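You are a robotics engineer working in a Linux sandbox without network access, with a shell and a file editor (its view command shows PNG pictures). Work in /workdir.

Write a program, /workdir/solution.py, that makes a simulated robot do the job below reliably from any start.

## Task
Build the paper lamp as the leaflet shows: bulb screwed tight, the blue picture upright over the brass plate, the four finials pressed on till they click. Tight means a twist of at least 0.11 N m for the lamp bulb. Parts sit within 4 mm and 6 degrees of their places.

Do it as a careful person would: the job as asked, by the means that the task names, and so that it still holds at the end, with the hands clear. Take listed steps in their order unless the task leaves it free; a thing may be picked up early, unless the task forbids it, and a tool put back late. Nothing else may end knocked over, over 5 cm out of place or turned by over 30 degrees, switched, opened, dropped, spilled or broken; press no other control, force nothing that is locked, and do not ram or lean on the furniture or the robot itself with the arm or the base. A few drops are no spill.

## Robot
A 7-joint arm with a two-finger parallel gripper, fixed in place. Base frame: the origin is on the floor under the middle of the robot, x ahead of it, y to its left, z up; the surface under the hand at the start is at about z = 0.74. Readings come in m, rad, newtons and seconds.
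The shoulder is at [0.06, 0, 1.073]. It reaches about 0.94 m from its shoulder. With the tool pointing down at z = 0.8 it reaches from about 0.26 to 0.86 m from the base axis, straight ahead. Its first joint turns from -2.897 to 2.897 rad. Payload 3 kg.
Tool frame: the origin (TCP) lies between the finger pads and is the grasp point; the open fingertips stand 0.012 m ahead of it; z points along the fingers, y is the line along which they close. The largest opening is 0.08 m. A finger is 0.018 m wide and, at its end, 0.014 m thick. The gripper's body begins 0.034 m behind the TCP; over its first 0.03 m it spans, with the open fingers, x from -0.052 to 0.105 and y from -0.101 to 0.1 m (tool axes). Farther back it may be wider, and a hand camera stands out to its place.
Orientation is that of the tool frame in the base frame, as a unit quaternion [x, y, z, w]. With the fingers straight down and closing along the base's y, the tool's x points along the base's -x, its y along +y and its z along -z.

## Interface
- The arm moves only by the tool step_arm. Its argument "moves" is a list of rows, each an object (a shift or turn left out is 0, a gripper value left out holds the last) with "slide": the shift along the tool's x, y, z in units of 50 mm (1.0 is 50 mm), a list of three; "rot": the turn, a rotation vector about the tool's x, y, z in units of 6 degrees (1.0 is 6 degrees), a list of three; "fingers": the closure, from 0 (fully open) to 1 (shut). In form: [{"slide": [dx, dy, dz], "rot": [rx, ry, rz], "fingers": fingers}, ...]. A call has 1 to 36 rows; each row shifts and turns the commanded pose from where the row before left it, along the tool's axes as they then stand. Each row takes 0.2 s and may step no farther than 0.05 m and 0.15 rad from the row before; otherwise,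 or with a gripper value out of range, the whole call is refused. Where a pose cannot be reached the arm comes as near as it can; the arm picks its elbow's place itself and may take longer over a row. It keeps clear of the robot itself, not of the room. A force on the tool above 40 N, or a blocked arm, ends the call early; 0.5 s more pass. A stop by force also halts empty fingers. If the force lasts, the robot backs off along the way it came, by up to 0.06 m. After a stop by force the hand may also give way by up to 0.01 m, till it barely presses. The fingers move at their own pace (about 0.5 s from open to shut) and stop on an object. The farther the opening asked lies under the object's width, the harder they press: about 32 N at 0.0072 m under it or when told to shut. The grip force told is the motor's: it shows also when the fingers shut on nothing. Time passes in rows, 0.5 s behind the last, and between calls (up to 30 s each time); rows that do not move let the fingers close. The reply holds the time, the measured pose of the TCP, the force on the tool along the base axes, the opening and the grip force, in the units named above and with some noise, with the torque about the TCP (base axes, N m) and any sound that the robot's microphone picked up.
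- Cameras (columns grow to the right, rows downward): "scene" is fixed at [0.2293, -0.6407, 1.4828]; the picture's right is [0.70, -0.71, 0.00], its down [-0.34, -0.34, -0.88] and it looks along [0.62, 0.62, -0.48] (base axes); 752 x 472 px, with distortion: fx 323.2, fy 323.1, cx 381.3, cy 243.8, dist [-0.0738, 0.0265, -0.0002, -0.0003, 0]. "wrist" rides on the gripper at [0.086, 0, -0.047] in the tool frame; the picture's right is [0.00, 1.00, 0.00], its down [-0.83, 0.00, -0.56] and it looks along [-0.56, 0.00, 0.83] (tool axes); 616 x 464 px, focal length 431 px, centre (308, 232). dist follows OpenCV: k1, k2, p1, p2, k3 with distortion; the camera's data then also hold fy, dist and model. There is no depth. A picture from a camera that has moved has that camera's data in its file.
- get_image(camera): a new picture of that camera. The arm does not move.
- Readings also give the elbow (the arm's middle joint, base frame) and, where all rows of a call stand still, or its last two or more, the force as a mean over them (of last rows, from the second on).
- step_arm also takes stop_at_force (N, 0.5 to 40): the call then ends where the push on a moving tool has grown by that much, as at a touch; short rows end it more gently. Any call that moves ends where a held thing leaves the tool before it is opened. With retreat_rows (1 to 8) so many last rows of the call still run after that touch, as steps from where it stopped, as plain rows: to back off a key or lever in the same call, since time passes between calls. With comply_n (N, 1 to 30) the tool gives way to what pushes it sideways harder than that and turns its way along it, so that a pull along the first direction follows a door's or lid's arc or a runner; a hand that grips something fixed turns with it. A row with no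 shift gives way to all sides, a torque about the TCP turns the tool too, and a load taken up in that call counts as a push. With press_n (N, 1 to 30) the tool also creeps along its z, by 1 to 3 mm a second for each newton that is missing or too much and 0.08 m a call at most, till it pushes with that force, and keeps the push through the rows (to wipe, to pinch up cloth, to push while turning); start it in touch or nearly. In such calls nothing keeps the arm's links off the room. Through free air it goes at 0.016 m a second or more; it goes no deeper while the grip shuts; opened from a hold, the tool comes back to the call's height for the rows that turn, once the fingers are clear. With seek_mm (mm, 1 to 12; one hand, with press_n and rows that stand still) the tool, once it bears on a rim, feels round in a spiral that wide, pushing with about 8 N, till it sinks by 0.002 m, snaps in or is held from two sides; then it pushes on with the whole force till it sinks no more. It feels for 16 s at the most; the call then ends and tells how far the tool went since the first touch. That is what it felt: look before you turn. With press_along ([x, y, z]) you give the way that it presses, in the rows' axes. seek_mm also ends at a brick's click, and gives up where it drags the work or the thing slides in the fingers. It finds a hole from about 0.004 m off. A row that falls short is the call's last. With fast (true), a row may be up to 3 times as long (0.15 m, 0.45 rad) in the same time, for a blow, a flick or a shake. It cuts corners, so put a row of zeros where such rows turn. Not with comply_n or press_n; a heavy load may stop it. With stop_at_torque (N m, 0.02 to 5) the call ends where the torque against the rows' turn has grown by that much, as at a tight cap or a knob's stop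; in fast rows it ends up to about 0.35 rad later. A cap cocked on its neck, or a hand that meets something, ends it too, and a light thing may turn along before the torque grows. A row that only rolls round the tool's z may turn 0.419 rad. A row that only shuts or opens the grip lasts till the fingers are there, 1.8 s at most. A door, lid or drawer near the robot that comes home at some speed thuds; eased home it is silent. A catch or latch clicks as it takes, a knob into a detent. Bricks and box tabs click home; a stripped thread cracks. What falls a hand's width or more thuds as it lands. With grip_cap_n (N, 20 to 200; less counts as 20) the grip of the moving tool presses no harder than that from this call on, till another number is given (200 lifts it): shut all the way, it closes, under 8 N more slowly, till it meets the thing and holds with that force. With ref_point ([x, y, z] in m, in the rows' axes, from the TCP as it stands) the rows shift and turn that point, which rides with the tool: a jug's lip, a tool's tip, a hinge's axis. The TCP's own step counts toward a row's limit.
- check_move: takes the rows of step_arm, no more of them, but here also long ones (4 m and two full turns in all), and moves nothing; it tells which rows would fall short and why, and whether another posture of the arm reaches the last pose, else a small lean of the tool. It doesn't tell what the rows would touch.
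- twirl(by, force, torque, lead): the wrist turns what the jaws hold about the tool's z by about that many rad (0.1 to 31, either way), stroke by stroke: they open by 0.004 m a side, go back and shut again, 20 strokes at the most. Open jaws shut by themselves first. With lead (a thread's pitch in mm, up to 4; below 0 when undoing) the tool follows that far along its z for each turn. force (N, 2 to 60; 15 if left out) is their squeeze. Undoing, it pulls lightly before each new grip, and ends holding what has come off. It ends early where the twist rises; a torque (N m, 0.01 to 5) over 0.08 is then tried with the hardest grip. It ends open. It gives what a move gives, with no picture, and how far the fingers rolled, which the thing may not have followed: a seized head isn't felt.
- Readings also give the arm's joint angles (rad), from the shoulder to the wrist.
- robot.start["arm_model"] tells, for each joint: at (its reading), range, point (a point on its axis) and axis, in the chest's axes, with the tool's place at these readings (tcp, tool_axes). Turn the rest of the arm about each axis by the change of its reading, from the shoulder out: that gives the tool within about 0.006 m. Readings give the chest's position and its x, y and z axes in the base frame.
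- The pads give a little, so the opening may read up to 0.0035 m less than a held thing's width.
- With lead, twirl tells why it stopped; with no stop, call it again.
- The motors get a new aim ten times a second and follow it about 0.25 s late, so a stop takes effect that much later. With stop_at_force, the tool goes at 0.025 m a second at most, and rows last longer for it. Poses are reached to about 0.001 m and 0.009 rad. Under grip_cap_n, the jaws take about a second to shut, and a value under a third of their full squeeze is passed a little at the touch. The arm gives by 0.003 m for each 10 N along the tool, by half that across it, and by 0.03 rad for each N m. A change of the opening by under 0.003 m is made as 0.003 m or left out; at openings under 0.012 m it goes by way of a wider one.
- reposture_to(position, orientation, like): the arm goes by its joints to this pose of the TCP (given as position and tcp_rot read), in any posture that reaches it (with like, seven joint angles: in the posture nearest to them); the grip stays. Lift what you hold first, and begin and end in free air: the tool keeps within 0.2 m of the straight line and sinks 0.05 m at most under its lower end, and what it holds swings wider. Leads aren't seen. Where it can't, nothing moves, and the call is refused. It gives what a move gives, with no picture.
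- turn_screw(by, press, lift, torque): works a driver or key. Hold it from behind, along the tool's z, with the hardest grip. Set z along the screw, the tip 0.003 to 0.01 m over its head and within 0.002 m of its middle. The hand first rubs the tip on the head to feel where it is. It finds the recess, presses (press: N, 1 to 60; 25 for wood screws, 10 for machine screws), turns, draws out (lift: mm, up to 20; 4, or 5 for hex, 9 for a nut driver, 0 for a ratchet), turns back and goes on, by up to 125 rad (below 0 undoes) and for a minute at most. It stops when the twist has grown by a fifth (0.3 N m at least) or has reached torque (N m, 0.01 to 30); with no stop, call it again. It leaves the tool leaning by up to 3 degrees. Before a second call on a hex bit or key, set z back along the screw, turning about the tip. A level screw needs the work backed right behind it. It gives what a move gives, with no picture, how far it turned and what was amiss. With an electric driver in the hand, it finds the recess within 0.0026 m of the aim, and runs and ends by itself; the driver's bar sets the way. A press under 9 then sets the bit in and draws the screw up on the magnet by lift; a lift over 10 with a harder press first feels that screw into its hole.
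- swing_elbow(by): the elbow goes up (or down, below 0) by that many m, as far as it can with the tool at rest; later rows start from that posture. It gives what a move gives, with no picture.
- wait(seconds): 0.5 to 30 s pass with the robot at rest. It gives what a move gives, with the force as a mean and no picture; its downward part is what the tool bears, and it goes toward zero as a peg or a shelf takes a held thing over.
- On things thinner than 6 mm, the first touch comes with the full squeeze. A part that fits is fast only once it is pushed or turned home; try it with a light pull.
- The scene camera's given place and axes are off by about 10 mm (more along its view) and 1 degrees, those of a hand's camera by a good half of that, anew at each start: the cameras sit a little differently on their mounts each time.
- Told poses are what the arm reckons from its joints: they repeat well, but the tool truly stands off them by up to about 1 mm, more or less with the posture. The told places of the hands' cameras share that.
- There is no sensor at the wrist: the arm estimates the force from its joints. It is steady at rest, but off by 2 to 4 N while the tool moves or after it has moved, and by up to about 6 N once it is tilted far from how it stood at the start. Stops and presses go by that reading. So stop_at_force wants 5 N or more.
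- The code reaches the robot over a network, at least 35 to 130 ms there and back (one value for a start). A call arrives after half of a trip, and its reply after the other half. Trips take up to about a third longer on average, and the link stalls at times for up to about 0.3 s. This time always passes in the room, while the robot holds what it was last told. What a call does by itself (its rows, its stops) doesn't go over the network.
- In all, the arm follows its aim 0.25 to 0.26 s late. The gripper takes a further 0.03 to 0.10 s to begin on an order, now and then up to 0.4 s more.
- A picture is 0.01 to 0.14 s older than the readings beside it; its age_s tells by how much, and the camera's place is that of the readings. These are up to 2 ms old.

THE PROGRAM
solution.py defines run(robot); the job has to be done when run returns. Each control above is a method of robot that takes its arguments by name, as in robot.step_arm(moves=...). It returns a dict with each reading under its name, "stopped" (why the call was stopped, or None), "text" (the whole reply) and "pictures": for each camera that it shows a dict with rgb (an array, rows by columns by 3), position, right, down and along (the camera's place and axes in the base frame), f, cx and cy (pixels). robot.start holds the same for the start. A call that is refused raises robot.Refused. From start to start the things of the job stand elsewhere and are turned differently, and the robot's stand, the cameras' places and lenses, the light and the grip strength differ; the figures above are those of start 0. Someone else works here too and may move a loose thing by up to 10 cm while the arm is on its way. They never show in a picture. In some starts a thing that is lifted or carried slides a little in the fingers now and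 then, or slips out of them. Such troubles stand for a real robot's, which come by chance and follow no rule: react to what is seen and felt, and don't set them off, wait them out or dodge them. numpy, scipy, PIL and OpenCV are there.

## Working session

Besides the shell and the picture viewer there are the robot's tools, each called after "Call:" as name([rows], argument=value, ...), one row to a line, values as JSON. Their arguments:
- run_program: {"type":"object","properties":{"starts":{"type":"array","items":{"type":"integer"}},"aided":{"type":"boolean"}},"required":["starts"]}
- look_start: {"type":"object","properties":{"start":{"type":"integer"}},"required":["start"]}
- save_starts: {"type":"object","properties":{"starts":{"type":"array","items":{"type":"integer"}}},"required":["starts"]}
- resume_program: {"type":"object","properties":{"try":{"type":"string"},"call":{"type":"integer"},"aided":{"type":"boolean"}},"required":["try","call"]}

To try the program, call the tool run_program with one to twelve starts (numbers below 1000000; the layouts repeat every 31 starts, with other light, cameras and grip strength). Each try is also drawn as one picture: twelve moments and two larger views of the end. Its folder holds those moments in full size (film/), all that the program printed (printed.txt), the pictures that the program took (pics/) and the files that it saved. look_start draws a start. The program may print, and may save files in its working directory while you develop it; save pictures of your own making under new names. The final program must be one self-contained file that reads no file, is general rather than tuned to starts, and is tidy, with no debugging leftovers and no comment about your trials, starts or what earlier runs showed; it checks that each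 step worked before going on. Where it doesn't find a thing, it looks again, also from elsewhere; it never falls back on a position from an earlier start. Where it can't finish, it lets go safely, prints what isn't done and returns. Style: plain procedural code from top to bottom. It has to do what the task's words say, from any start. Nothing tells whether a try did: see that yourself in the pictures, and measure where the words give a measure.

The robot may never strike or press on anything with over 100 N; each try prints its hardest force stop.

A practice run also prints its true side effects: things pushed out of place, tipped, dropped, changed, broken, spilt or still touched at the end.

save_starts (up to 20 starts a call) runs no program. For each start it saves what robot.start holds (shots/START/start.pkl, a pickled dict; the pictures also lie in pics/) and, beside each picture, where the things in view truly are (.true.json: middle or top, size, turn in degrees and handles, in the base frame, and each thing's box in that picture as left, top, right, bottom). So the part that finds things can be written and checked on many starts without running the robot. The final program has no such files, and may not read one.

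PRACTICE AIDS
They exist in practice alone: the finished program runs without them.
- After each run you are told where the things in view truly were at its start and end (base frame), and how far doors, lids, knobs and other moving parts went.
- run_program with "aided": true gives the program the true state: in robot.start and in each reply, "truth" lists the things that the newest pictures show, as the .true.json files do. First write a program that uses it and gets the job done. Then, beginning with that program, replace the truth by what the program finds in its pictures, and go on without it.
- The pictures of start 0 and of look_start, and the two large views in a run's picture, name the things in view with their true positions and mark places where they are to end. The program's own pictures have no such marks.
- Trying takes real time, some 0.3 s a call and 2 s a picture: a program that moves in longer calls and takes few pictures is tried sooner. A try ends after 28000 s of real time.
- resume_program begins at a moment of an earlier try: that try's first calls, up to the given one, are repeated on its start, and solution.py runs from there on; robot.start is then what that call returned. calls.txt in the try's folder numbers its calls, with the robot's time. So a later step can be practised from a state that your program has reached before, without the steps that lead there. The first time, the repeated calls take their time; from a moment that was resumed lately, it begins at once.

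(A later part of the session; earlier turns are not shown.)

```bash
cd /workdir && ls -la . src dev && wc -l src/*.py && cat src/00_head.py src/10_plan.py
```

```text
.:
total 108
drwxr-xr-x  9 agent agent  4096 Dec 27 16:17 .
drwxr-xr-x 22 root  root   4096 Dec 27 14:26 ..
drwxr-xr-x  4 agent agent  4096 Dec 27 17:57 dev
drwxr-xr-x  2 agent agent  4096 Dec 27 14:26 pics
drwxr-xr-x 59 agent agent  4096 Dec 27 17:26 runs
drwxr-xr-x 33 agent agent  4096 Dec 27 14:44 shots
-rw-r--r--  1 agent agent 68588 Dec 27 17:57 solution.py
drwxr-xr-x  2 agent agent  4096 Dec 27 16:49 src
drwxr-xr-x  2 agent agent  4096 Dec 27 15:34 src_old
drwxr-xr-x  3 agent agent  4096 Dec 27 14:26 start0

dev:
total 26776
drwxr-xr-x 4 agent agent    4096 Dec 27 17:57 .
drwxr-xr-x 9 agent agent    4096 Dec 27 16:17 ..
drwxr-xr-x 2 agent agent    4096 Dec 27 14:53 __pycache__
-rw-r--r-- 1 agent agent    2464 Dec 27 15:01 aid.py
-rw-r--r-- 1 agent agent    1590 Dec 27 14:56 cal1.py
-rw-r--r-- 1 agent agent     378 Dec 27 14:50 camstat.py
-rw-r--r-- 1 agent agent     684 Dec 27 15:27 col.py
-rw-r--r-- 1 agent agent    1973 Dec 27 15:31 col2.py
-rw-r--r-- 1 agent agent    3910 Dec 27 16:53 dry.py
-rw-r--r-- 1 agent agent     215 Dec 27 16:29 dryall.sh
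-rw-r--r-- 1 agent agent     417 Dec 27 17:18 ed.py
-rw-r--r-- 1 agent agent    1762 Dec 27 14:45 ex1.py
-rw-r--r-- 1 agent agent    1201 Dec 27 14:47 ex2.py
-rw-r--r-- 1 agent agent    2101 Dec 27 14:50 ex3.py
-rw-r--r-- 1 agent agent    2116 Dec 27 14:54 ex4.py
-rw-r--r-- 1 agent agent    1289 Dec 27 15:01 ex5.py
-rw-r--r-- 1 agent agent    3251 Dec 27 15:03 ex6.py
-rw-r--r-- 1 agent agent    2638 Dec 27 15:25 ex7.py
-rw-r--r-- 1 agent agent    1500 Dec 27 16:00 ex8.py
-rw-r--r-- 1 agent agent     358 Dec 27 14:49 h.py
-rw-r--r-- 1 agent agent    2340 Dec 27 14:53 kin.py
-rw-r--r-- 1 agent agent     589 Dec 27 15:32 leaf.py
-rw-r--r-- 1 agent agent     383 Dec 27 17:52 lg.sh
-rw-r--r-- 1 agent agent    2091 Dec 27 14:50 lib0.py
-rw-r--r-- 1 agent agent    2717 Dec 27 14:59 lib1.py
-rw-r--r-- 1 agent agent    3860 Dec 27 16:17 log.py
-rw-r--r-- 1 agent agent 4220680 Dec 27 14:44 m_scene0.png
-rw-r--r-- 1 agent agent 4184053 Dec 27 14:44 m_scene1.png
-rw-r--r-- 1 agent agent 2488404 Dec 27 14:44 m_scene2.png
-rw-r--r-- 1 agent agent 3410472 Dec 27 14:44 m_wrist0.png
-rw-r--r-- 1 agent agent 3360457 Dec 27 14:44 m_wrist1.png
-rw-r--r-- 1 agent agent 1882842 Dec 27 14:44 m_wrist2.png
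-rw-r--r-- 1 agent agent    1092 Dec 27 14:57 meas.py
-rw-r--r-- 1 agent agent    1673 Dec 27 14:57 meas2.py
-rw-r--r-- 1 agent agent     863 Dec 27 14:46 mk.py
-rw-r--r-- 1 agent agent     505 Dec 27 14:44 mont.py
-rw-r--r-- 1 agent agent    1595 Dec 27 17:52 off.py
-rw-r--r-- 1 agent agent    1243 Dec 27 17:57 p1.py
-rw-r--r-- 1 agent agent     575 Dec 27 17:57 res.py
-rw-r--r-- 1 agent agent     654 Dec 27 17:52 sh.py
-rw-r--r-- 1 agent agent    1192 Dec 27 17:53 slip.py
drwxr-xr-x 2 agent agent    4096 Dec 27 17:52 stock
-rw-r--r-- 1 agent agent     146 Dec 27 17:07 stockonly.py
-rw-r--r-- 1 agent agent    1076 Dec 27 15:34 t1.py
-rw-r--r-- 1 agent agent     411 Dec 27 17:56 t10.py
-rw-r--r-- 1 agent agent    1264 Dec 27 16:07 t2.py
-rw-r--r-- 1 agent agent     997 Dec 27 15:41 t3.py
-rw-r--r-- 1 agent agent    2606 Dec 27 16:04 t4.py
-rw-r--r-- 1 agent agent    1955 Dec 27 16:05 t5.py
-rw-r--r-- 1 agent agent     667 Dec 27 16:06 t6.py
-rw-r--r-- 1 agent agent     723 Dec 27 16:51 t7.py
-rw-r--r-- 1 agent agent    1487 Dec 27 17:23 t8.py
-rw-r--r-- 1 agent agent     728 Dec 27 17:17 t9.py
-rw-r--r-- 1 agent agent     776 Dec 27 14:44 tab.py
-rw-r--r-- 1 agent agent 3988952 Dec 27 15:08 v.png
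-rw-r--r-- 1 agent agent 3664828 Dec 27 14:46 v2.png
-rw-r--r-- 1 agent agent    6439 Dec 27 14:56 vis.py

src:
total 84
drwxr-xr-x 2 agent agent  4096 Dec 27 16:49 .
drwxr-xr-x 9 agent agent  4096 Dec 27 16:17 ..
-rw-r--r-- 1 agent agent  6026 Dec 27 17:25 00_head.py
-rw-r--r-- 1 agent agent  7314 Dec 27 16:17 10_plan.py
-rw-r--r-- 1 agent agent  5585 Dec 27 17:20 20_move.py
-rw-r--r-- 1 agent agent 14739 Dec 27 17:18 30_see.py
-rw-r--r-- 1 agent agent  9500 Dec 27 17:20 40_stock.py
-rw-r--r-- 1 agent agent  9386 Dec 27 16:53 50_handle.py
-rw-r--r-- 1 agent agent 10349 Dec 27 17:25 60_job.py
  154 src/00_head.py
  132 src/10_plan.py
  120 src/20_move.py
  252 src/30_see.py
  184 src/40_stock.py
  207 src/50_handle.py
  236 src/60_job.py
 1285 total
"""Builds the paper lamp: bulb, four posts, three lattice panels, the picture, the top frame, four finials.

Every pose is a 4 x 4 matrix in the robot's base frame; lengths are in metres and angles in radians.
"""
import cv2
import numpy as np
from scipy import ndimage
from scipy.spatial.transform import Rotation

X, Y, Z = np.eye(3)
DEG = np.pi / 180
QUARTER = np.pi / 2
TABLE = 0.74
FINIALS = [f"finial:{index}" for index in range(4)]

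STATE = {}    # the robot, its last reply, the commanded pose and what the hand holds
ARM = {}      # the arm's joint axes and limits
CAMERA = {}   # the wrist camera's mount, the error of that mount and the colour cast
WORLD = {}    # name -> pose of everything on the table; a name is a kind, or "kind:number"
BUILT = {}    # name -> pose relative to the lamp's base, for the parts that are in place


class Trouble(Exception):
    """A step did not come off; it may be tried again after a new look."""


# ---------------------------------------------------------------- poses

def unit(v):
    return v / np.maximum(np.linalg.norm(v, axis=-1, keepdims=True), 1e-12)


def pose_of(rotation, place):
    pose = np.eye(4)
    pose[:3, :3], pose[:3, 3] = rotation, place
    return pose


def shift(v):
    return pose_of(np.eye(3), v)


def turn(v):
    return pose_of(Rotation.from_rotvec(v).as_matrix(), 0)


def upright(x, y, z, yaw):
    return shift((x, y, z)) @ turn(Z * yaw)


def invert(pose):
    return pose_of(pose[:3, :3].T, -pose[:3, :3].T @ pose[:3, 3])


def apply(pose, points):
    return np.asarray(points) @ pose[:3, :3].T + pose[:3, 3]


def yaw_of(pose):
    return np.arctan2(pose[1, 0], pose[0, 0])


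def heading(yaw):
    return np.array([np.cos(yaw), np.sin(yaw), 0])


def wrap(angle, period=2 * np.pi):
    return (angle + period / 2) % period - period / 2


def apart(a, b):
    return np.linalg.norm(a[:3, 3] - b[:3, 3])


def angle_between(a, b):
    return Rotation.from_matrix(a[:3, :3].T @ b[:3, :3]).magnitude()


def from_above(place, yaw, pitch=0.0):
    """Fingers down and the camera behind them as seen along yaw; pitch swings the fingers ahead."""
    return upright(*place, yaw) @ turn(Y * (np.pi - pitch))


def kind_of(name):
    return name.split(":")[0]


def names_of(kind):
    return [name for name in WORLD if kind_of(name) == kind]


# ---------------------------------------------------------------- the kit

def solid(colour, profile, sides=32, stretch=(1, 1), at=(0, 0)):
    """A body with a regular section round z, from its profile of (height, radius) in millimetres."""
    angles = (np.arange(sides + 1) + 0.5) * 2 * np.pi / sides
    ring = np.stack([np.cos(angles), np.sin(angles)], 1) * stretch / np.cos(np.pi / sides)
    return colour, np.array([[(*(radius * point + at), height) for point in ring] for height, radius in profile]) / 1000


def cuboid(colour, half_x, half_y, low, high, at=(0, 0)):
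    return solid(colour, [(low, 0), (low, 1), (high, 1), (high, 0)], 4, (half_x, half_y), at)


CORNERS = np.array([(-1, -1), (1, -1), (1, 1), (-1, 1)])
GLOBE = [(47 - 19 * np.cos(angle), 19 * np.sin(angle)) for angle in np.linspace(62, 180, 11) * DEG]

# The base, the racks and the block have their origin on top, a post where its shoulder rests, the others
# at their bottom. The brass plate and the face of a panel look along -y; a post's grooves open to +x and +y.
SOLIDS = {
    "base": [cuboid("dark", 80, 80, -30, 0), solid("white", [(0, 16.2), (21, 16.2), (21, 0)]),
             *(cuboid("black", 6.4, 6.4, -0.1, 0, 60 * corner) for corner in CORNERS)],
    "post": [cuboid("dark", 10, 10, 0, 160), solid("wood", [(160, 4), (178, 4), (183, 1.75), (183, 0)]),
             cuboid("wood", 6, 6, -16, 0)],
    "panel": [cuboid("wood", 54, 2.5, 0, 158)],
    "frame": [solid("dark", [(6, 46), (0, 46), (0, 75), (12, 75), (12, 46), (6, 46)], 4), cuboid("dark", 72, 7, 46, 58),
              cuboid("dark", 6, 6, 12, 46, (58, 0)), cuboid("dark", 6, 6, 12, 46, (-58, 0))],
    "finial": [solid("brass", [(0, 0), (0, 9), (13.5, 9), (16.5, 6.3), (21.5, 8.7), (26, 7.7), (30.5, 3), (33.5, 0)])],
    "bulb": [solid("white", [(19, 9), *GLOBE]), solid("steel", [(0, 0), (0, 6), (2, 8.3), (19, 8.3)])],
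    "post rack": [cuboid("wood", 22.5, 100, -24, 0)],
    "panel rack": [cuboid("wood", 67.5, 95, -28, 0)],
    "block": [cuboid("wood", 25, 25, -24, 0)],
    "leaflet": [cuboid("white", 211, 2, 0, 300)],
    "table": [cuboid("table", 2000, 2000, -200, 0)],
    "unseen": [cuboid("table", 500, 1000, 0, 265)],     # stands for all things until they have been seen
    "lamp": [cuboid("table", 78, 78, 0, 252)],          # stands for the finished lamp when planning ahead
}
SHAPES = {kind: [((grid.max((0, 1)) + grid.min((0, 1))) / 2, np.ptp(grid, axis=(0, 1)) / 2) for _, grid in solids]
          for kind, solids in SOLIDS.items()}
SLOTS = (-0.075, -0.025, 0.025, 0.075)
CARRIES = {"base": BUILT, "post rack": {f"post:{index}": shift((0, y, 0)) for index, y in enumerate(SLOTS)},
           "panel rack": {f"panel:{index}": shift((0, y, -0.022)) for index, y in enumerate(SLOTS)}}

# The hand without its fingers, as boxes (centre, half sizes): body, connector, camera and its stalk, flange.
HAND = [((0, 0, -0.052), (0.021, 0.102, 0.018)), ((0, 0, -0.118), (0.032, 0.104, 0.05)),
        ((-0.04, 0, -0.067), (0.013, 0.018, 0.023)), ((0.092, 0, -0.057), (0.019, 0.017, 0.02)),
        ((0.055, 0, -0.075), (0.03, 0.007, 0.02)), ((0, 0, -0.16), (0.046, 0.046, 0.06))]


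def with_parts(name, pose):
    """The poses of a thing and of the parts that it carries, by name."""
    return {name: pose, **{part: pose @ seat for part, seat in CARRIES.get(name, {}).items()}}


def forget(name):
    for part in with_parts(name, np.eye(4)):
        WORLD.pop(part, None)


def finger_shape(opening):
    return [box for side in (1, -1) for box in (((0, side * (opening / 2 + 0.007), 0), (0.009, 0.007, 0.012)),
                                                ((0, side * (opening / 2 + 0.012), -0.023), (0.0105, 0.012, 0.011)))]


# ---------------------------------------------------------------- reach and clearance

def load_arm(start):
    model, chest = start["arm_model"], pose_of(np.array(start["chest axes"]).T, start["chest position"])
    tool = Rotation.from_matrix(np.array(model["tool_axes"]).T).as_matrix()
    ARM.update(at=np.array(model["at"]), limits=np.array(model["range"]), points=apply(chest, model["point"]),
               axes=unit(np.array(model["axis"]) @ chest[:3, :3].T), tool=chest @ pose_of(tool, model["tcp"]))


def forward(joints):
    """The tool poses, joint places and joint axes for rows of joint angles."""
    moved, points, axes = np.tile(np.eye(4), (len(joints), 1, 1)), [], []
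    for axis, point, angle in zip(ARM["axes"], ARM["points"], (joints - ARM["at"]).T[..., None, None]):
        points.append(moved[:, :3, :3] @ point + moved[:, :3, 3])
        axes.append(moved[:, :3, :3] @ axis)
        cross = np.cross(np.eye(3), axis)
        moved[:, :3, :3] = moved[:, :3, :3] @ (np.eye(3) + np.sin(angle) * cross + (1 - np.cos(angle)) * (cross @ cross))
        moved[:, :3, 3] = points[-1] - moved[:, :3, :3] @ point
    return moved @ ARM["tool"], np.stack(points, 1), np.stack(axes, 1)


def inverse(poses, joints, rounds=12, relax=False):
    """Joint angles for tool poses, from the given ones on; relax also brings the elbow upright."""
    low, high = ARM["limits"].T
    for count in range(rounds):
        tool, points, axes = forward(joints)
        swing = Rotation.from_matrix(poses[:, :3, :3] @ tool[:, :3, :3].transpose(0, 2, 1)).as_rotvec()
        error = np.hstack([poses[:, :3, 3] - tool[:, :3, 3], 0.3 * swing])[..., None]
        rate = np.concatenate([np.cross(axes, tool[:, None, :3, 3] - points), 0.3 * axes], 2)
        pull = (joints * [0, 0, -0.3, 0, -0.05, 0, 0] * (relax and count < rounds - 5))[..., None]
        step = pull + rate @ np.linalg.solve(rate.transpose(0, 2, 1) @ rate + 2e-4 * np.eye(6),
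                                             error - rate.transpose(0, 2, 1) @ pull)
        joints = joints + step[..., 0] * np.minimum(1, 0.5 / (np.abs(step).max(1) + 1e-9))
        joints[:, :6] = np.clip(joints[:, :6], low[:6], high[:6])
    return joints, np.linalg.norm(error[..., 0], axis=1)


def postures(paths):
    """For paths of tool poses (count, length, 4, 4): the best joint angles along each, and their cost."""
    low, high = ARM["limits"].T
    twists = (0, 1.5, -1.5)
    poses = np.concatenate([paths] * len(twists))
    joints = np.tile([0, 0.3, 0, 2.0, 0, 0.8, 0], (len(poses), 1))
    joints[:, 0] = np.arctan2(poses[:, 0, 1, 3], poses[:, 0, 0, 3])
    joints[:, 4] = np.repeat(twists, len(paths))
    off = forward(joints)[0][:, :3, :3].transpose(0, 2, 1) @ poses[:, 0, :3, :3]
    joints[:, 6] = np.arctan2(off[:, 1, 0] - off[:, 0, 1], off[:, 0, 0] + off[:, 1, 1])
    joints, worst = inverse(poses[:, 0], joints, 26, relax=True)
    middle = (low[6] + high[6]) / 2
    joints[:, 6] = middle + wrap(joints[:, 6] - middle)
    along = [joints]
    for index in range(1, paths.shape[1]):
        joints, error = inverse(poses[:, index], joints, 9)
        along.append(joints)
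        worst = np.maximum(worst, error)
    along = np.stack(along, 1)
    room = np.minimum(along - low, high - along).min((1, 2))
    room = np.minimum(room, along[..., 3].min(1) - 0.62)      # the elbow is straight at about 0.47
    cost = 0.1 * np.abs(along[:, 0, [2, 4]]).sum(1) + 0.3 * np.ptp(along, axis=1).max(1) + 2 * np.maximum(0.45 - room, 0)
    cost = np.where((worst < 0.001) & (room > 0.1), cost, np.inf).reshape(len(twists), -1)
    best, each = cost.argmin(0), np.arange(len(paths))
    return along[best * len(paths) + each], cost[best, each]


def boxes_of(shape, poses):
    """The poses (..., boxes, 4, 4) and half sizes of a shape's boxes."""
    return poses[..., None, :, :] @ np.array([shift(centre) for centre, _ in shape]), np.array([half for _, half in shape])


def world_boxes(skip=()):
    parts = [boxes_of(SHAPES[kind_of(name)], pose) for name, pose in WORLD.items() if name not in skip]
    return np.concatenate([part[0] for part in parts]), np.concatenate([part[1] for part in parts])


def gaps(poses, halves, skip):
    """For boxes (count, boxes, 4, 4): how far each stays from the things on the table (5 cm at most)."""
    fixed, sizes = world_boxes(skip)
    centres = np.einsum("oji,nboj->nboi", fixed[:, :3, :3], poses[:, :, None, :3, 3] - fixed[:, :3, 3])
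    rough = np.linalg.norm(np.maximum(np.abs(centres) - sizes, 0), axis=-1) - np.linalg.norm(halves, axis=1)[:, None]
    index, box, other = np.nonzero(rough < 0.05)
    own = (fixed[other, :3, :3].transpose(0, 2, 1) @ poses[index, box, :3, :3]).transpose(0, 2, 1)
    crossed = unit(np.cross(own[:, :, None], np.eye(3)).reshape(-1, 9, 3) + 1e-7 * X)
    axes = np.concatenate([np.broadcast_to(np.eye(3), own.shape), own, crossed], 1)
    spaces = (np.abs(axes @ centres[index, box, other, :, None]) - np.abs(axes) @ sizes[other, :, None]
              - np.abs(axes @ own.transpose(0, 2, 1)) @ halves[box, :, None])
    result = np.full(poses.shape[:2], 0.05)
    np.minimum.at(result, (index, box), spaces.max((1, 2)))
    return result


def hand_gap(tools, opening, skip=(), load=None):
    """The clearance of the hand, and of a load (name, pose in the hand). Fingers may come closer than the rest."""
    gap = gaps(*boxes_of(finger_shape(opening) + HAND, tools), skip)
    gap = np.minimum(5 * gap[:, :4].min(1), gap[:, 4:].min(1))
    if load:
        gap = np.minimum(gap, gaps(*boxes_of(SHAPES[kind_of(load[0])], tools @ load[1]), skip).min(1))
    return gap


def arm_gap(joints, skip=()):
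    """The clearance of the forearm and the wrist."""
    tool, points, axes = forward(joints)
    flange = tool[:, :3, 3] - 0.207 * tool[:, :3, 2]
    links = np.tile(np.eye(4), (len(joints), 2, 1, 1))
    for link, (start, end, side) in enumerate([(points[:, 3], points[:, 4], axes[:, 3]), (points[:, 4], flange, axes[:, 5])]):
        along = unit(end - start)
        across = unit(np.cross(along, side))
        links[:, link, :3] = np.stack([np.cross(across, along), across, along, (start + end) / 2], 2)
    return gaps(links, np.array([(0.085, 0.065, 0.22), (0.06, 0.055, 0.095)]), skip).min(1)


def rate_paths(paths, opening, skip=(), load=None):
    """The joint angles and a cost for each path of tool poses; the cost is infinite if it is blocked or out of reach."""
    paths = np.array(paths)
    gap = hand_gap(paths.reshape(-1, 4, 4), opening, skip, load).reshape(paths.shape[:2]).min(1)
    joints, cost = np.zeros(paths.shape[:2] + (7,)), np.full(len(paths), np.inf)
    free = np.flatnonzero(gap > 0.003)
    if len(free):
        joints[free], cost[free] = postures(paths[free])
        gap[free] = np.minimum(gap[free], arm_gap(joints[free].reshape(-1, 7), skip).reshape(len(free), -1).min(1))
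    return joints, np.where(gap > 0.003, cost + 60 * np.maximum(0.015 - gap, 0), np.inf)


def best_path(paths, penalties, opening, skip=(), load=None):
    """The index of the best of several paths, and the joint angles along it."""
    joints, cost = rate_paths(paths, opening, skip, load)
    best = int(np.argmin(cost + penalties))
    if np.isinf(cost[best]):
        raise Trouble("no free way for the hand")
    return best, joints[best]
```

```bash
cd /workdir && cat src/20_move.py src/30_see.py
```

```text
# ---------------------------------------------------------------- moving

def call(control, **arguments):
    """Calls one of the robot's controls, and sees that the load is still in the hand."""
    try:
        STATE["reply"] = getattr(STATE["robot"], control)(**arguments)
    except STATE["robot"].Refused as refusal:
        raise Trouble(f"the robot refused a move ({refusal})")
    if STATE["load"] and opening() < 0.5 * STATE["width"]:
        name, STATE["load"], STATE["aim"] = STATE["load"][0], None, measured()
        raise Trouble(f"the {kind_of(name)} slipped out of the fingers")
    return STATE["reply"]


def measured():
    return pose_of(Rotation.from_quat(STATE["reply"]["tcp_rot"]).as_matrix(), STATE["reply"]["position"])


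def opening():
    return STATE["reply"]["grip_width"]


def slide(goal, step=0.025, **options):
    """Moves the tool in a straight line, step metres to a row. Tells whether it got there unstopped."""
    start = STATE["aim"]
    way = goal[:3, 3] - start[:3, 3]
    swing = Rotation.from_matrix(start[:3, :3].T @ goal[:3, :3]).as_rotvec()
    count = int(max(np.linalg.norm(way) / step, np.linalg.norm(swing) / min(4 * step, 0.12))) + 1
    rows = [{"slide": (way / count / 0.05 @ (start @ turn(swing * row / count))[:3, :3]).tolist(),
             "rot": (swing / count / (6 * DEG)).tolist()} for row in range(count)]
    for first in range(0, count, 36):
        stopped = call("step_arm", moves=rows[first:first + 36], **options)["stopped"]
        if stopped:
            break
    arrived = not stopped and np.linalg.norm(measured()[:3, 3] - goal[:3, 3]) < 0.004
    STATE["aim"] = goal if arrived else measured()
    return arrived


def nudge(way, step=0.025, **options):
    return slide(shift(way) @ STATE["aim"], step, **options)


def fingers(width, **options):
    call("step_arm", moves=[{"fingers": float(np.clip(1 - width / 0.08, 0, 1))}], **options)
    return opening()


def sweep(start, end):
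    return np.linspace(start, end, int(np.abs(end - start).max() / 0.04) + 3)


def sweep_gap(start, end):
    joints = sweep(start, end)
    return np.minimum(hand_gap(forward(joints)[0], opening(), load=STATE["load"]), arm_gap(joints))


def raised(joints, height):
    """A posture with the tool raised to a height, and drawn aside if need be; None if there is no free way up."""
    pose = forward(joints[None])[0][0]
    if pose[2, 3] > height - 0.02:
        return joints
    asides = np.array([np.zeros(3)] + [size * heading(yaw) for size in (0.03, 0.07, 0.12, 0.18) for yaw in np.arange(8) * 45 * DEG])
    lines = np.array([[shift((aside + Z * (height - pose[2, 3])) * part) @ pose for part in np.linspace(0, 1, 16)] for aside in asides])
    results, errors = inverse(lines[:, -1], np.tile(joints, (len(lines), 1)), 15)
    room = np.minimum(results - ARM["limits"][:, 0], ARM["limits"][:, 1] - results).min(1)
    usable = np.flatnonzero((errors < 0.002) & (results[:, 3] > 0.75) & (room > 0.06))
    if not len(usable):
        return None
    gap = hand_gap(lines[usable].reshape(-1, 4, 4), opening(), load=STATE["load"]).reshape(len(usable), -1)
    free = gap.min(1) > np.minimum(gap[:, 0] - 0.001, 0.002)
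    cost = np.linalg.norm(asides[usable], axis=1) + 10 * np.maximum(np.minimum(gap[:, 0], 0.012) - gap.min(1), 0)
    return results[usable[np.where(free, cost, np.inf).argmin()]] if free.any() else None


def route(start, end):
    """The postures over start and end, as low as may be, between which the arm can swing freely."""
    over, best, best_gap = [start, end], None, 0.006
    for height in (0, 0.86, 0.92, 0.98, 1.04, 1.1, 1.16, 1.22):
        for index, joints in enumerate((start, end)):
            higher = raised(joints, height)
            over[index] = over[index] if higher is None else higher
        gap = sweep_gap(*over).min()
        if gap > best_gap:
            best, best_gap = list(over), gap
        if gap > 0.022:
            break
    if best is None:
        raise Trouble("no free route")
    return best


def swing_to(start, end, pose=None):
    """Goes by the joints, in halves where the tool would stray far from the straight line."""
    tools = forward(sweep(start, end))[0]
    places = tools[:, :3, 3]
    stray = np.linalg.norm(places - np.linspace(places[0], places[-1], len(places)), axis=1).max()
    if stray > 0.12 or places[:, 2].min() < min(places[0, 2], places[-1, 2]) - 0.03:
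        swing_to(start, (start + end) / 2)
        return swing_to((start + end) / 2, end, pose)
    pose = tools[-1] if pose is None else pose
    stopped = call("reposture_to", position=pose[:3, 3].tolist(), like=end.tolist(),
                   orientation=Rotation.from_matrix(pose[:3, :3]).as_quat().tolist())["stopped"]
    STATE["aim"] = measured() if stopped else pose
    if stopped and np.linalg.norm(measured()[:3, 3] - pose[:3, 3]) > 0.01:
        raise Trouble(f"the arm was stopped on its way ({stopped})")


def travel(pose, joints=None):
    """Brings the tool through free air to a pose."""
    if joints is None:
        joints = best_path([[pose]], 0, opening(), load=STATE["load"])[1][0]
    start = np.array(STATE["reply"]["joint angles"])
    leave, arrive = route(start, joints)
    rise, fall = np.diff(forward(np.array([start, leave, joints, arrive]))[0][:, :3, 3], axis=0)[::2]
    if rise.any():
        nudge(rise, 0.04)
    swing_to(np.array(STATE["reply"]["joint angles"]), arrive, shift(fall) @ pose)
    if fall.any() and not slide(pose, 0.03) and STATE["reply"]["stopped"]:
        raise Trouble("the hand met something on its way down")
# ---------------------------------------------------------------- pictures

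# What each material looks like beside the table: (brightness, warmth, likeness to mahogany).
PALETTE = {"black": (0, 0, 1), "dark": (0.25, 0, 1), "steel": (0.5, -0.2, 0), "brass": (0.6, 1, 0), "wood": (1, 1, 0),
           "table": (1, 0, 0), "white": (1.6, -0.3, 0)}


def ramp(values, low, high):
    return np.clip((values - low) / (high - low), 0, 1)


def look():
    """A new picture of the wrist camera, with its colours taken relative to the table's."""
    call("wait", seconds=0.7)
    picture = STATE["robot"].get_image(camera="wrist")["pictures"]["wrist"]
    rgb = cv2.GaussianBlur(picture["rgb"].astype(np.float32), (0, 0), 0.8)
    rgb /= CAMERA.setdefault("cast", unit(np.median(rgb[:340].reshape(-1, 3), 0)))
    red, green, blue = (rgb / np.percentile(rgb.mean(2), 65)).transpose(2, 0, 1)
    total = red + green + blue + 0.15
    dark = ramp((red - 1.6 * green + 0.6 * blue) / total, 0.02, 0.045)
    sombre = np.maximum(dark, ramp(total, 0.65, 0.45))
    return {"told": camera_pose(picture), "focal": picture["f"], "centre": np.array([picture["cx"], picture["cy"]]) - 0.5,
            "tool": camera_pose(picture) @ invert(CAMERA["mount"]), "opening": opening(), "load": STATE["load"],
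            "tones": np.dstack([total / 3, 1.5 * (red - blue), sombre]), "dark": dark, "sombre": sombre,
            "wood": ramp((green - blue) / total, 0.02, 0.05) * ramp(red - blue, 0.1, 0.2) * (1 - dark),
            "brass": ramp((green - blue) / total, 0.06, 0.15) * ramp(red - blue, 0.1, 0.25),
            "white": ramp((blue - red) / total, 0, 0.06) * ramp(total, 1.5, 3), "blue": ramp((blue - red) / total, 0.04, 0.12)}


def camera_pose(picture):
    axes = np.array([picture["right"], picture["down"], picture["along"]]).T
    return pose_of(Rotation.from_matrix(axes).as_matrix(), picture["position"])


def eye_of(view):
    return view["told"] @ CAMERA["error"]


def project(view, points):
    local = apply(invert(eye_of(view)), points)
    return view["centre"] + view["focal"] * local[..., :2] / np.maximum(local[..., 2:], 1e-3)


def sample(image, pixels):
    pixels = np.clip(pixels, -9, 9999).astype(np.float32)
    return cv2.remap(image, pixels[..., 0], pixels[..., 1], cv2.INTER_LINEAR, borderMode=cv2.BORDER_REPLICATE)


def in_picture(view, pixels, margin=4):
    return ((pixels > margin) & (pixels < np.array(view["dark"].shape[::-1]) - margin)).all(-1)


def scenery(view, things):
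    """The boxes of the known things, the load and the fingers, with some things put elsewhere or (None) left out.

    Returns their poses, half sizes and colours, and for each the name of its thing and its number there.
    """
    load = {view["load"][0]: view["tool"] @ view["load"][1]} if view["load"] else {}
    things = {name: pose for name, pose in {**WORLD, **load, **things}.items() if pose is not None and kind_of(name) in CREASES}
    parts = [boxes_of(SHAPES[kind_of(name)], pose) for name, pose in things.items()]
    parts.append(boxes_of(finger_shape(view["opening"]), view["tool"]))
    owners = [(name, index) for name in things for index in range(len(SOLIDS[kind_of(name)]))]
    colours = [PALETTE[SOLIDS[kind_of(name)][index][0]] for name, index in owners] + [PALETTE["black"]] * 4
    return np.concatenate([part[0] for part in parts]), np.concatenate([part[1] for part in parts]), np.array(colours), owners


def first_hit(view, boxes, points, own=None):
    """Follows the rays to points: how far beyond each it meets a box other than its own, and that box's colour."""
    poses, halves, colours, _ = boxes
    eye = eye_of(view)[:3, 3]
    starts = np.einsum("bji,bj->bi", poses[:, :3, :3], eye - poses[:, :3, 3])
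    ways = (unit(points - eye) @ poses[:, :3, :3]).transpose(1, 0, 2) + 1e-12
    enter = ((-np.sign(ways) * halves - starts) / ways).max(2)
    leave = ((np.sign(ways) * halves - starts) / ways).min(2)
    depth = np.where((enter < leave) & (leave > 0), enter, np.inf)
    if own is not None:
        depth[np.arange(len(points)), own] = np.inf
    beyond = depth.min(1) - np.linalg.norm(points - eye, axis=1)
    return beyond, np.where(np.isinf(beyond)[:, None], PALETTE["table"], colours[depth.argmin(1)])


def face_values(view, image, name, face, across, up):
    """An image's values on a grid over a thing's face (which looks along -y), masked where the view misses it."""
    xs, zs = np.meshgrid(across, up)
    points = apply(face, np.dstack([xs, 0 * xs, zs]))
    pixels = project(view, points)
    seen = first_hit(view, scenery(view, {name: None}), points.reshape(-1, 3))[0].reshape(xs.shape) > 0
    seen &= in_picture(view, pixels) & (unit(points - eye_of(view)[:3, 3]) @ face[:3, 1] > 0.2)
    return np.ma.array(sample(image, pixels), mask=~seen)


# ---------------------------------------------------------------- fitting a thing's outline

def creases(solids):
    """Points along the convex edges: place, stretch of edge, the normals of the two faces, and the solid's number."""
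    rows = []
    for index, (_, grid) in enumerate(solids):
        faces = unit(np.cross(grid[:-1, 1:] - grid[1:, :-1], grid[1:, 1:] - grid[:-1, :-1]))
        for edges in ((grid[1:-1, :-1], grid[1:-1, 1:], faces[1:], faces[:-1]),
                      (grid[:-1, :-1], grid[1:, :-1], np.roll(faces, 1, 1), faces)):
            for start, end, left, right in zip(*(array.reshape(-1, 3) for array in edges)):
                if np.cross(left, right) @ (end - start) > 1e-7:
                    count = int(np.linalg.norm(end - start) / 0.004) + 1
                    stretch = (end - start) / count
                    rows += [(*(start + stretch * (k + 0.5)), *stretch, *left, *right, index) for k in range(count)]
    return np.split(np.array(rows), [3, 6, 9, 12], 1)


CREASES = {kind: creases(solids) for kind, solids in SOLIDS.items() if solids[0][0] != "table"}


def outline(view, things):
    """The outline of some things where it should show: points, outward normals in the picture, contrasts, pixel lengths."""
    boxes, eye, rows = scenery(view, things), eye_of(view), []
    for name, pose in things.items():
        points, stretches, left, right, solids = CREASES[kind_of(name)]
        rays = points - apply(invert(pose), eye[:3, 3])
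        rim = ((left * rays).sum(1) > 0) != ((right * rays).sum(1) > 0)
        outward = unit(np.cross(stretches[rim], rays[rim]))
        outward *= np.sign((outward * (left + right)[rim]).sum(1))[:, None]
        rows.append(np.c_[apply(pose, points[rim]), stretches[rim] @ pose[:3, :3].T, outward @ pose[:3, :3].T,
                          solids[rim] + boxes[3].index((name, 0))])
    rows = np.vstack(rows)
    points, stretches, outward, own = np.split(rows[in_picture(view, project(view, rows[:, :3]))], [3, 6, 9], 1)
    own = own[:, 0].astype(int)
    beyond, behind = first_hit(view, boxes, points + 0.0015 * outward, own)
    contrasts = boxes[2][own] - behind
    shows = (beyond > -0.0015) & (np.linalg.norm(contrasts, axis=1) > 0.1)
    lengths = np.linalg.norm(project(view, points + stretches) - project(view, points), axis=1)
    return points[shows], unit(outward[shows] @ eye[:3, :2]), contrasts[shows], lengths[shows]


def find_edges(view, pixels, normals, contrasts, reach):
    """How far along its normal each pixel's edge lies, and how sure that edge is (0 to 1)."""
    steps = np.arange(-round(reach) - 1.5, round(reach) + 1.6, 0.5)
    line, aside = pixels[:, None] + steps[:, None] * normals[:, None], normals[:, None, ::-1] * (1.2, -1.2)
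    tones = sum(sample(view["tones"], line + side * aside) for side in (-1, 0, 1)) / 3
    # The likeness to mahogany tells wood from shadow when far off; brightness places the edge more exactly.
    profile = (tones * unit(contrasts * (1, 1, 3 if reach > 3 else 0.1))[:, None]).sum(2)
    drop, steps, each = profile[:, :-4] - profile[:, 4:], steps[2:-2], np.arange(len(pixels))
    best = 1 + (drop * np.exp(-0.5 * (steps / reach) ** 2))[:, 1:-1].argmax(1)
    for _ in range(3):
        before, peak, after = drop[each, best - 1], drop[each, best], drop[each, best + 1]
        offsets = steps[best] + 0.25 * np.clip((before - after) / np.minimum(before - 2 * peak + after, -1e-9), -2, 2)
        best = np.clip(best + np.argmax([before, peak, after], 0) - 1, 1, len(steps) - 2)
    return offsets, ramp(peak / (tones[each, best, 0] + 0.15), 0.03, 0.12) * (peak >= np.maximum(before, after))


def edge_rows(view, things, spread, pivot):
    """A row for each outline point: its pixel rates for shifts and turns of the things (6) and of the camera (6),
    then the offset to its edge, the sureness, the length and the reach."""
    points, normals, contrasts, lengths = outline(view, things)
    if not len(points):
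        return np.zeros((0, 16))
    eye = eye_of(view)
    local = apply(invert(eye), points)
    reach = np.clip(spread * view["focal"] / np.median(local[:, 2]), 2.5, 40)
    offsets, sure = find_edges(view, project(view, points), normals, contrasts, reach)
    seen = np.c_[normals, -(normals * local[:, :2]).sum(1) / local[:, 2]] * view["focal"] / local[:, 2:]
    pull = seen @ eye[:3, :3].T @ pivot[:3, :3]
    return np.c_[pull, np.cross(apply(invert(pivot), points), pull), -seen, -np.cross(local, seen),
                 offsets, sure, lengths, np.full(len(points), reach)]


def fit(views, name, pose, freedom, spread, pivot=None, mount_freedom=(0,) * 6):
    """Draws a thing's outline onto the edges in the views, from up to spread metres off.

    freedom gives the likely shifts and turns in the pivot's axes (the thing's own, if left out), and
    mount_freedom those of the camera on its mount. Returns the pose, the share of the outline that
    was found, and the found length in pixels.
    """
    pivot = pose if pivot is None else pivot
    start, error, change = pose, CAMERA["error"], np.zeros(12)
    stiffness = np.diag(np.maximum(np.r_[freedom, mount_freedom], 1e-7) ** -2.0)
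    for count in range(int(np.log2(spread / 0.001) * 1.5) + 2):
        things = with_parts(name, pose)
        rows = np.vstack([edge_rows(view, things, spread * 0.63 ** count, pivot @ shift(change[:3])) for view in views])
        rates, (offsets, sure, lengths, reach), step = rows[:, :12], rows[:, 12:].T, np.zeros(12)
        for scale in np.geomspace(1, 0.25, 5):
            weights = sure * np.minimum(lengths, 6) / 6 / (1 + ((offsets - rates @ step) / (scale * reach)) ** 2) ** 2
            step = np.linalg.solve(rates.T @ (rates * weights[:, None]) + stiffness,
                                   rates.T @ (weights * offsets) - stiffness @ change)
        change += step
        pose = pivot @ shift(change[:3]) @ turn(change[3:6]) @ invert(pivot) @ start
        CAMERA["error"] = error @ shift(change[6:9]) @ turn(change[9:])
    found = lengths @ (sure * ramp(np.abs(offsets - rates @ step), 2, 1))
    return pose, found / max(lengths.sum(), 1), found


# ---------------------------------------------------------------- searching the table

# How each thing rests on the table: the colour and the half sizes of its plan, the height of that plan,
# its pose over the middle of the plan, and the number of turns that look alike in the plan but not in outline.
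RESTS = {
    "base": ("dark", (0.08, 0.08), 0.033, shift(Z * 0.033), [0]),
    "frame": ("dark", (0.075, 0.075), 0.012, np.eye(4), [0, 90]),
    "post rack": ("wood", (0.0225, 0.1), 0.024, shift(Z * 0.024), [0]),
    "panel rack": ("wood", (0.0675, 0.095), 0.028, shift(Z * 0.028), [0]),
    "block": ("wood", (0.025, 0.025), 0.024, shift(Z * 0.024), [0]),
    "leaflet": ("white", (0.215, 0.02), 0, shift(-Y * 0.02) @ turn(-X * 27 * DEG), [0]),
    "finial": ("brass", (0.015, 0.008), 0.009, shift((-0.015, 0, 0.009)) @ turn(Y * QUARTER), [0, 180]),
    "bulb": ("white", (0.016, 0.016), 0.019, shift(Z * 0.019) @ turn(Y * 75 * DEG) @ shift(-Z * 0.047), range(0, 360, 30)),
}
ON_TABLE = (0.01, 0.01, 0.0005, 0, 0, 0.3)


def open_ground(view, name):
    """The mask of the pixels that no known thing but the named one covers."""
    mask = np.ones(view["dark"].shape, np.float32)
    poses, halves, _, _ = scenery(view, dict.fromkeys(with_parts(name, np.eye(4))))
    for pose, half in zip(poses, halves):
        corners = apply(pose, np.array([(*corner, side) for corner in CORNERS for side in (-1, 1)]) * (half + 0.002))
        if apply(invert(eye_of(view)), corners)[:, 2].min() > 0.01:
            cv2.fillConvexPoly(mask, cv2.convexHull(project(view, corners).round().astype(np.int32)), 0)
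    return mask


def likely_places(views, name, count):
    """Matches a thing's plan with the table as seen from above; returns the best places, each as a level pose."""
    colour, half, height = RESTS[kind_of(name)][:3]
    cell = 0.002 if max(half) < 0.03 else 0.004
    xs, ys = np.meshgrid(np.arange(0.25, 1.15, cell), np.arange(-0.7, 0.9, cell), indexing="ij")
    grid, values, seen = np.dstack([xs, ys, 0 * xs + TABLE + height]), 0, 1e-6
    for view in views:
        pixels = project(view, grid)
        weight = sample(open_ground(view, name), pixels) * in_picture(view, pixels, 0)
        values, seen = values + weight * sample(view[colour], pixels), seen + weight
    plan, size = (values / seen).astype(np.float32), int(np.hypot(*half) / cell) + 7
    offsets = np.dstack(np.mgrid[-size:size + 1, -size:size + 1]) * cell
    period = 2 * np.pi if name == "leaflet" else QUARTER if half[0] == half[1] else np.pi
    yaws, scores = np.arange(0, period, min(0.4, 1.5 * cell / max(half))), []
    for yaw in yaws:
        local = offsets @ turn(Z * yaw)[:2, :2]
        outside = (np.abs(local) - half).max(2)
        if name == "frame":
            outside = np.maximum(outside, 0.046 - np.abs(local).max(2))
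        inner, outer = outside < 0, (outside > cell) & (outside < 5 * cell)
        if name == "leaflet":
            outer &= local[..., 1] < half[1]
        scores.append(cv2.filter2D(plan, -1, inner / inner.sum() - outer / outer.sum()))
    best = np.max(scores, 0)
    peaks = np.argwhere((best == ndimage.maximum_filter(best, 11)) & (best > 0.15))
    peaks = sorted(map(tuple, peaks), key=lambda peak: -best[peak])[:count]
    return [upright(xs[peak], ys[peak], TABLE, yaws[np.argmax([score[peak] for score in scores])]) for peak in peaks]


def fit_resting(views, name, place):
    """Fits a thing that rests at about this place, in each of the turns that its plan leaves open."""
    _, half, _, rest, turns = RESTS[kind_of(name)]
    spread = 0.005 + 0.08 * max(half)
    return max((fit(views, name, place @ turn(Z * angle * DEG) @ rest, ON_TABLE, spread, shift(place[:3, 3]))
                for angle in turns), key=lambda result: result[2])
```

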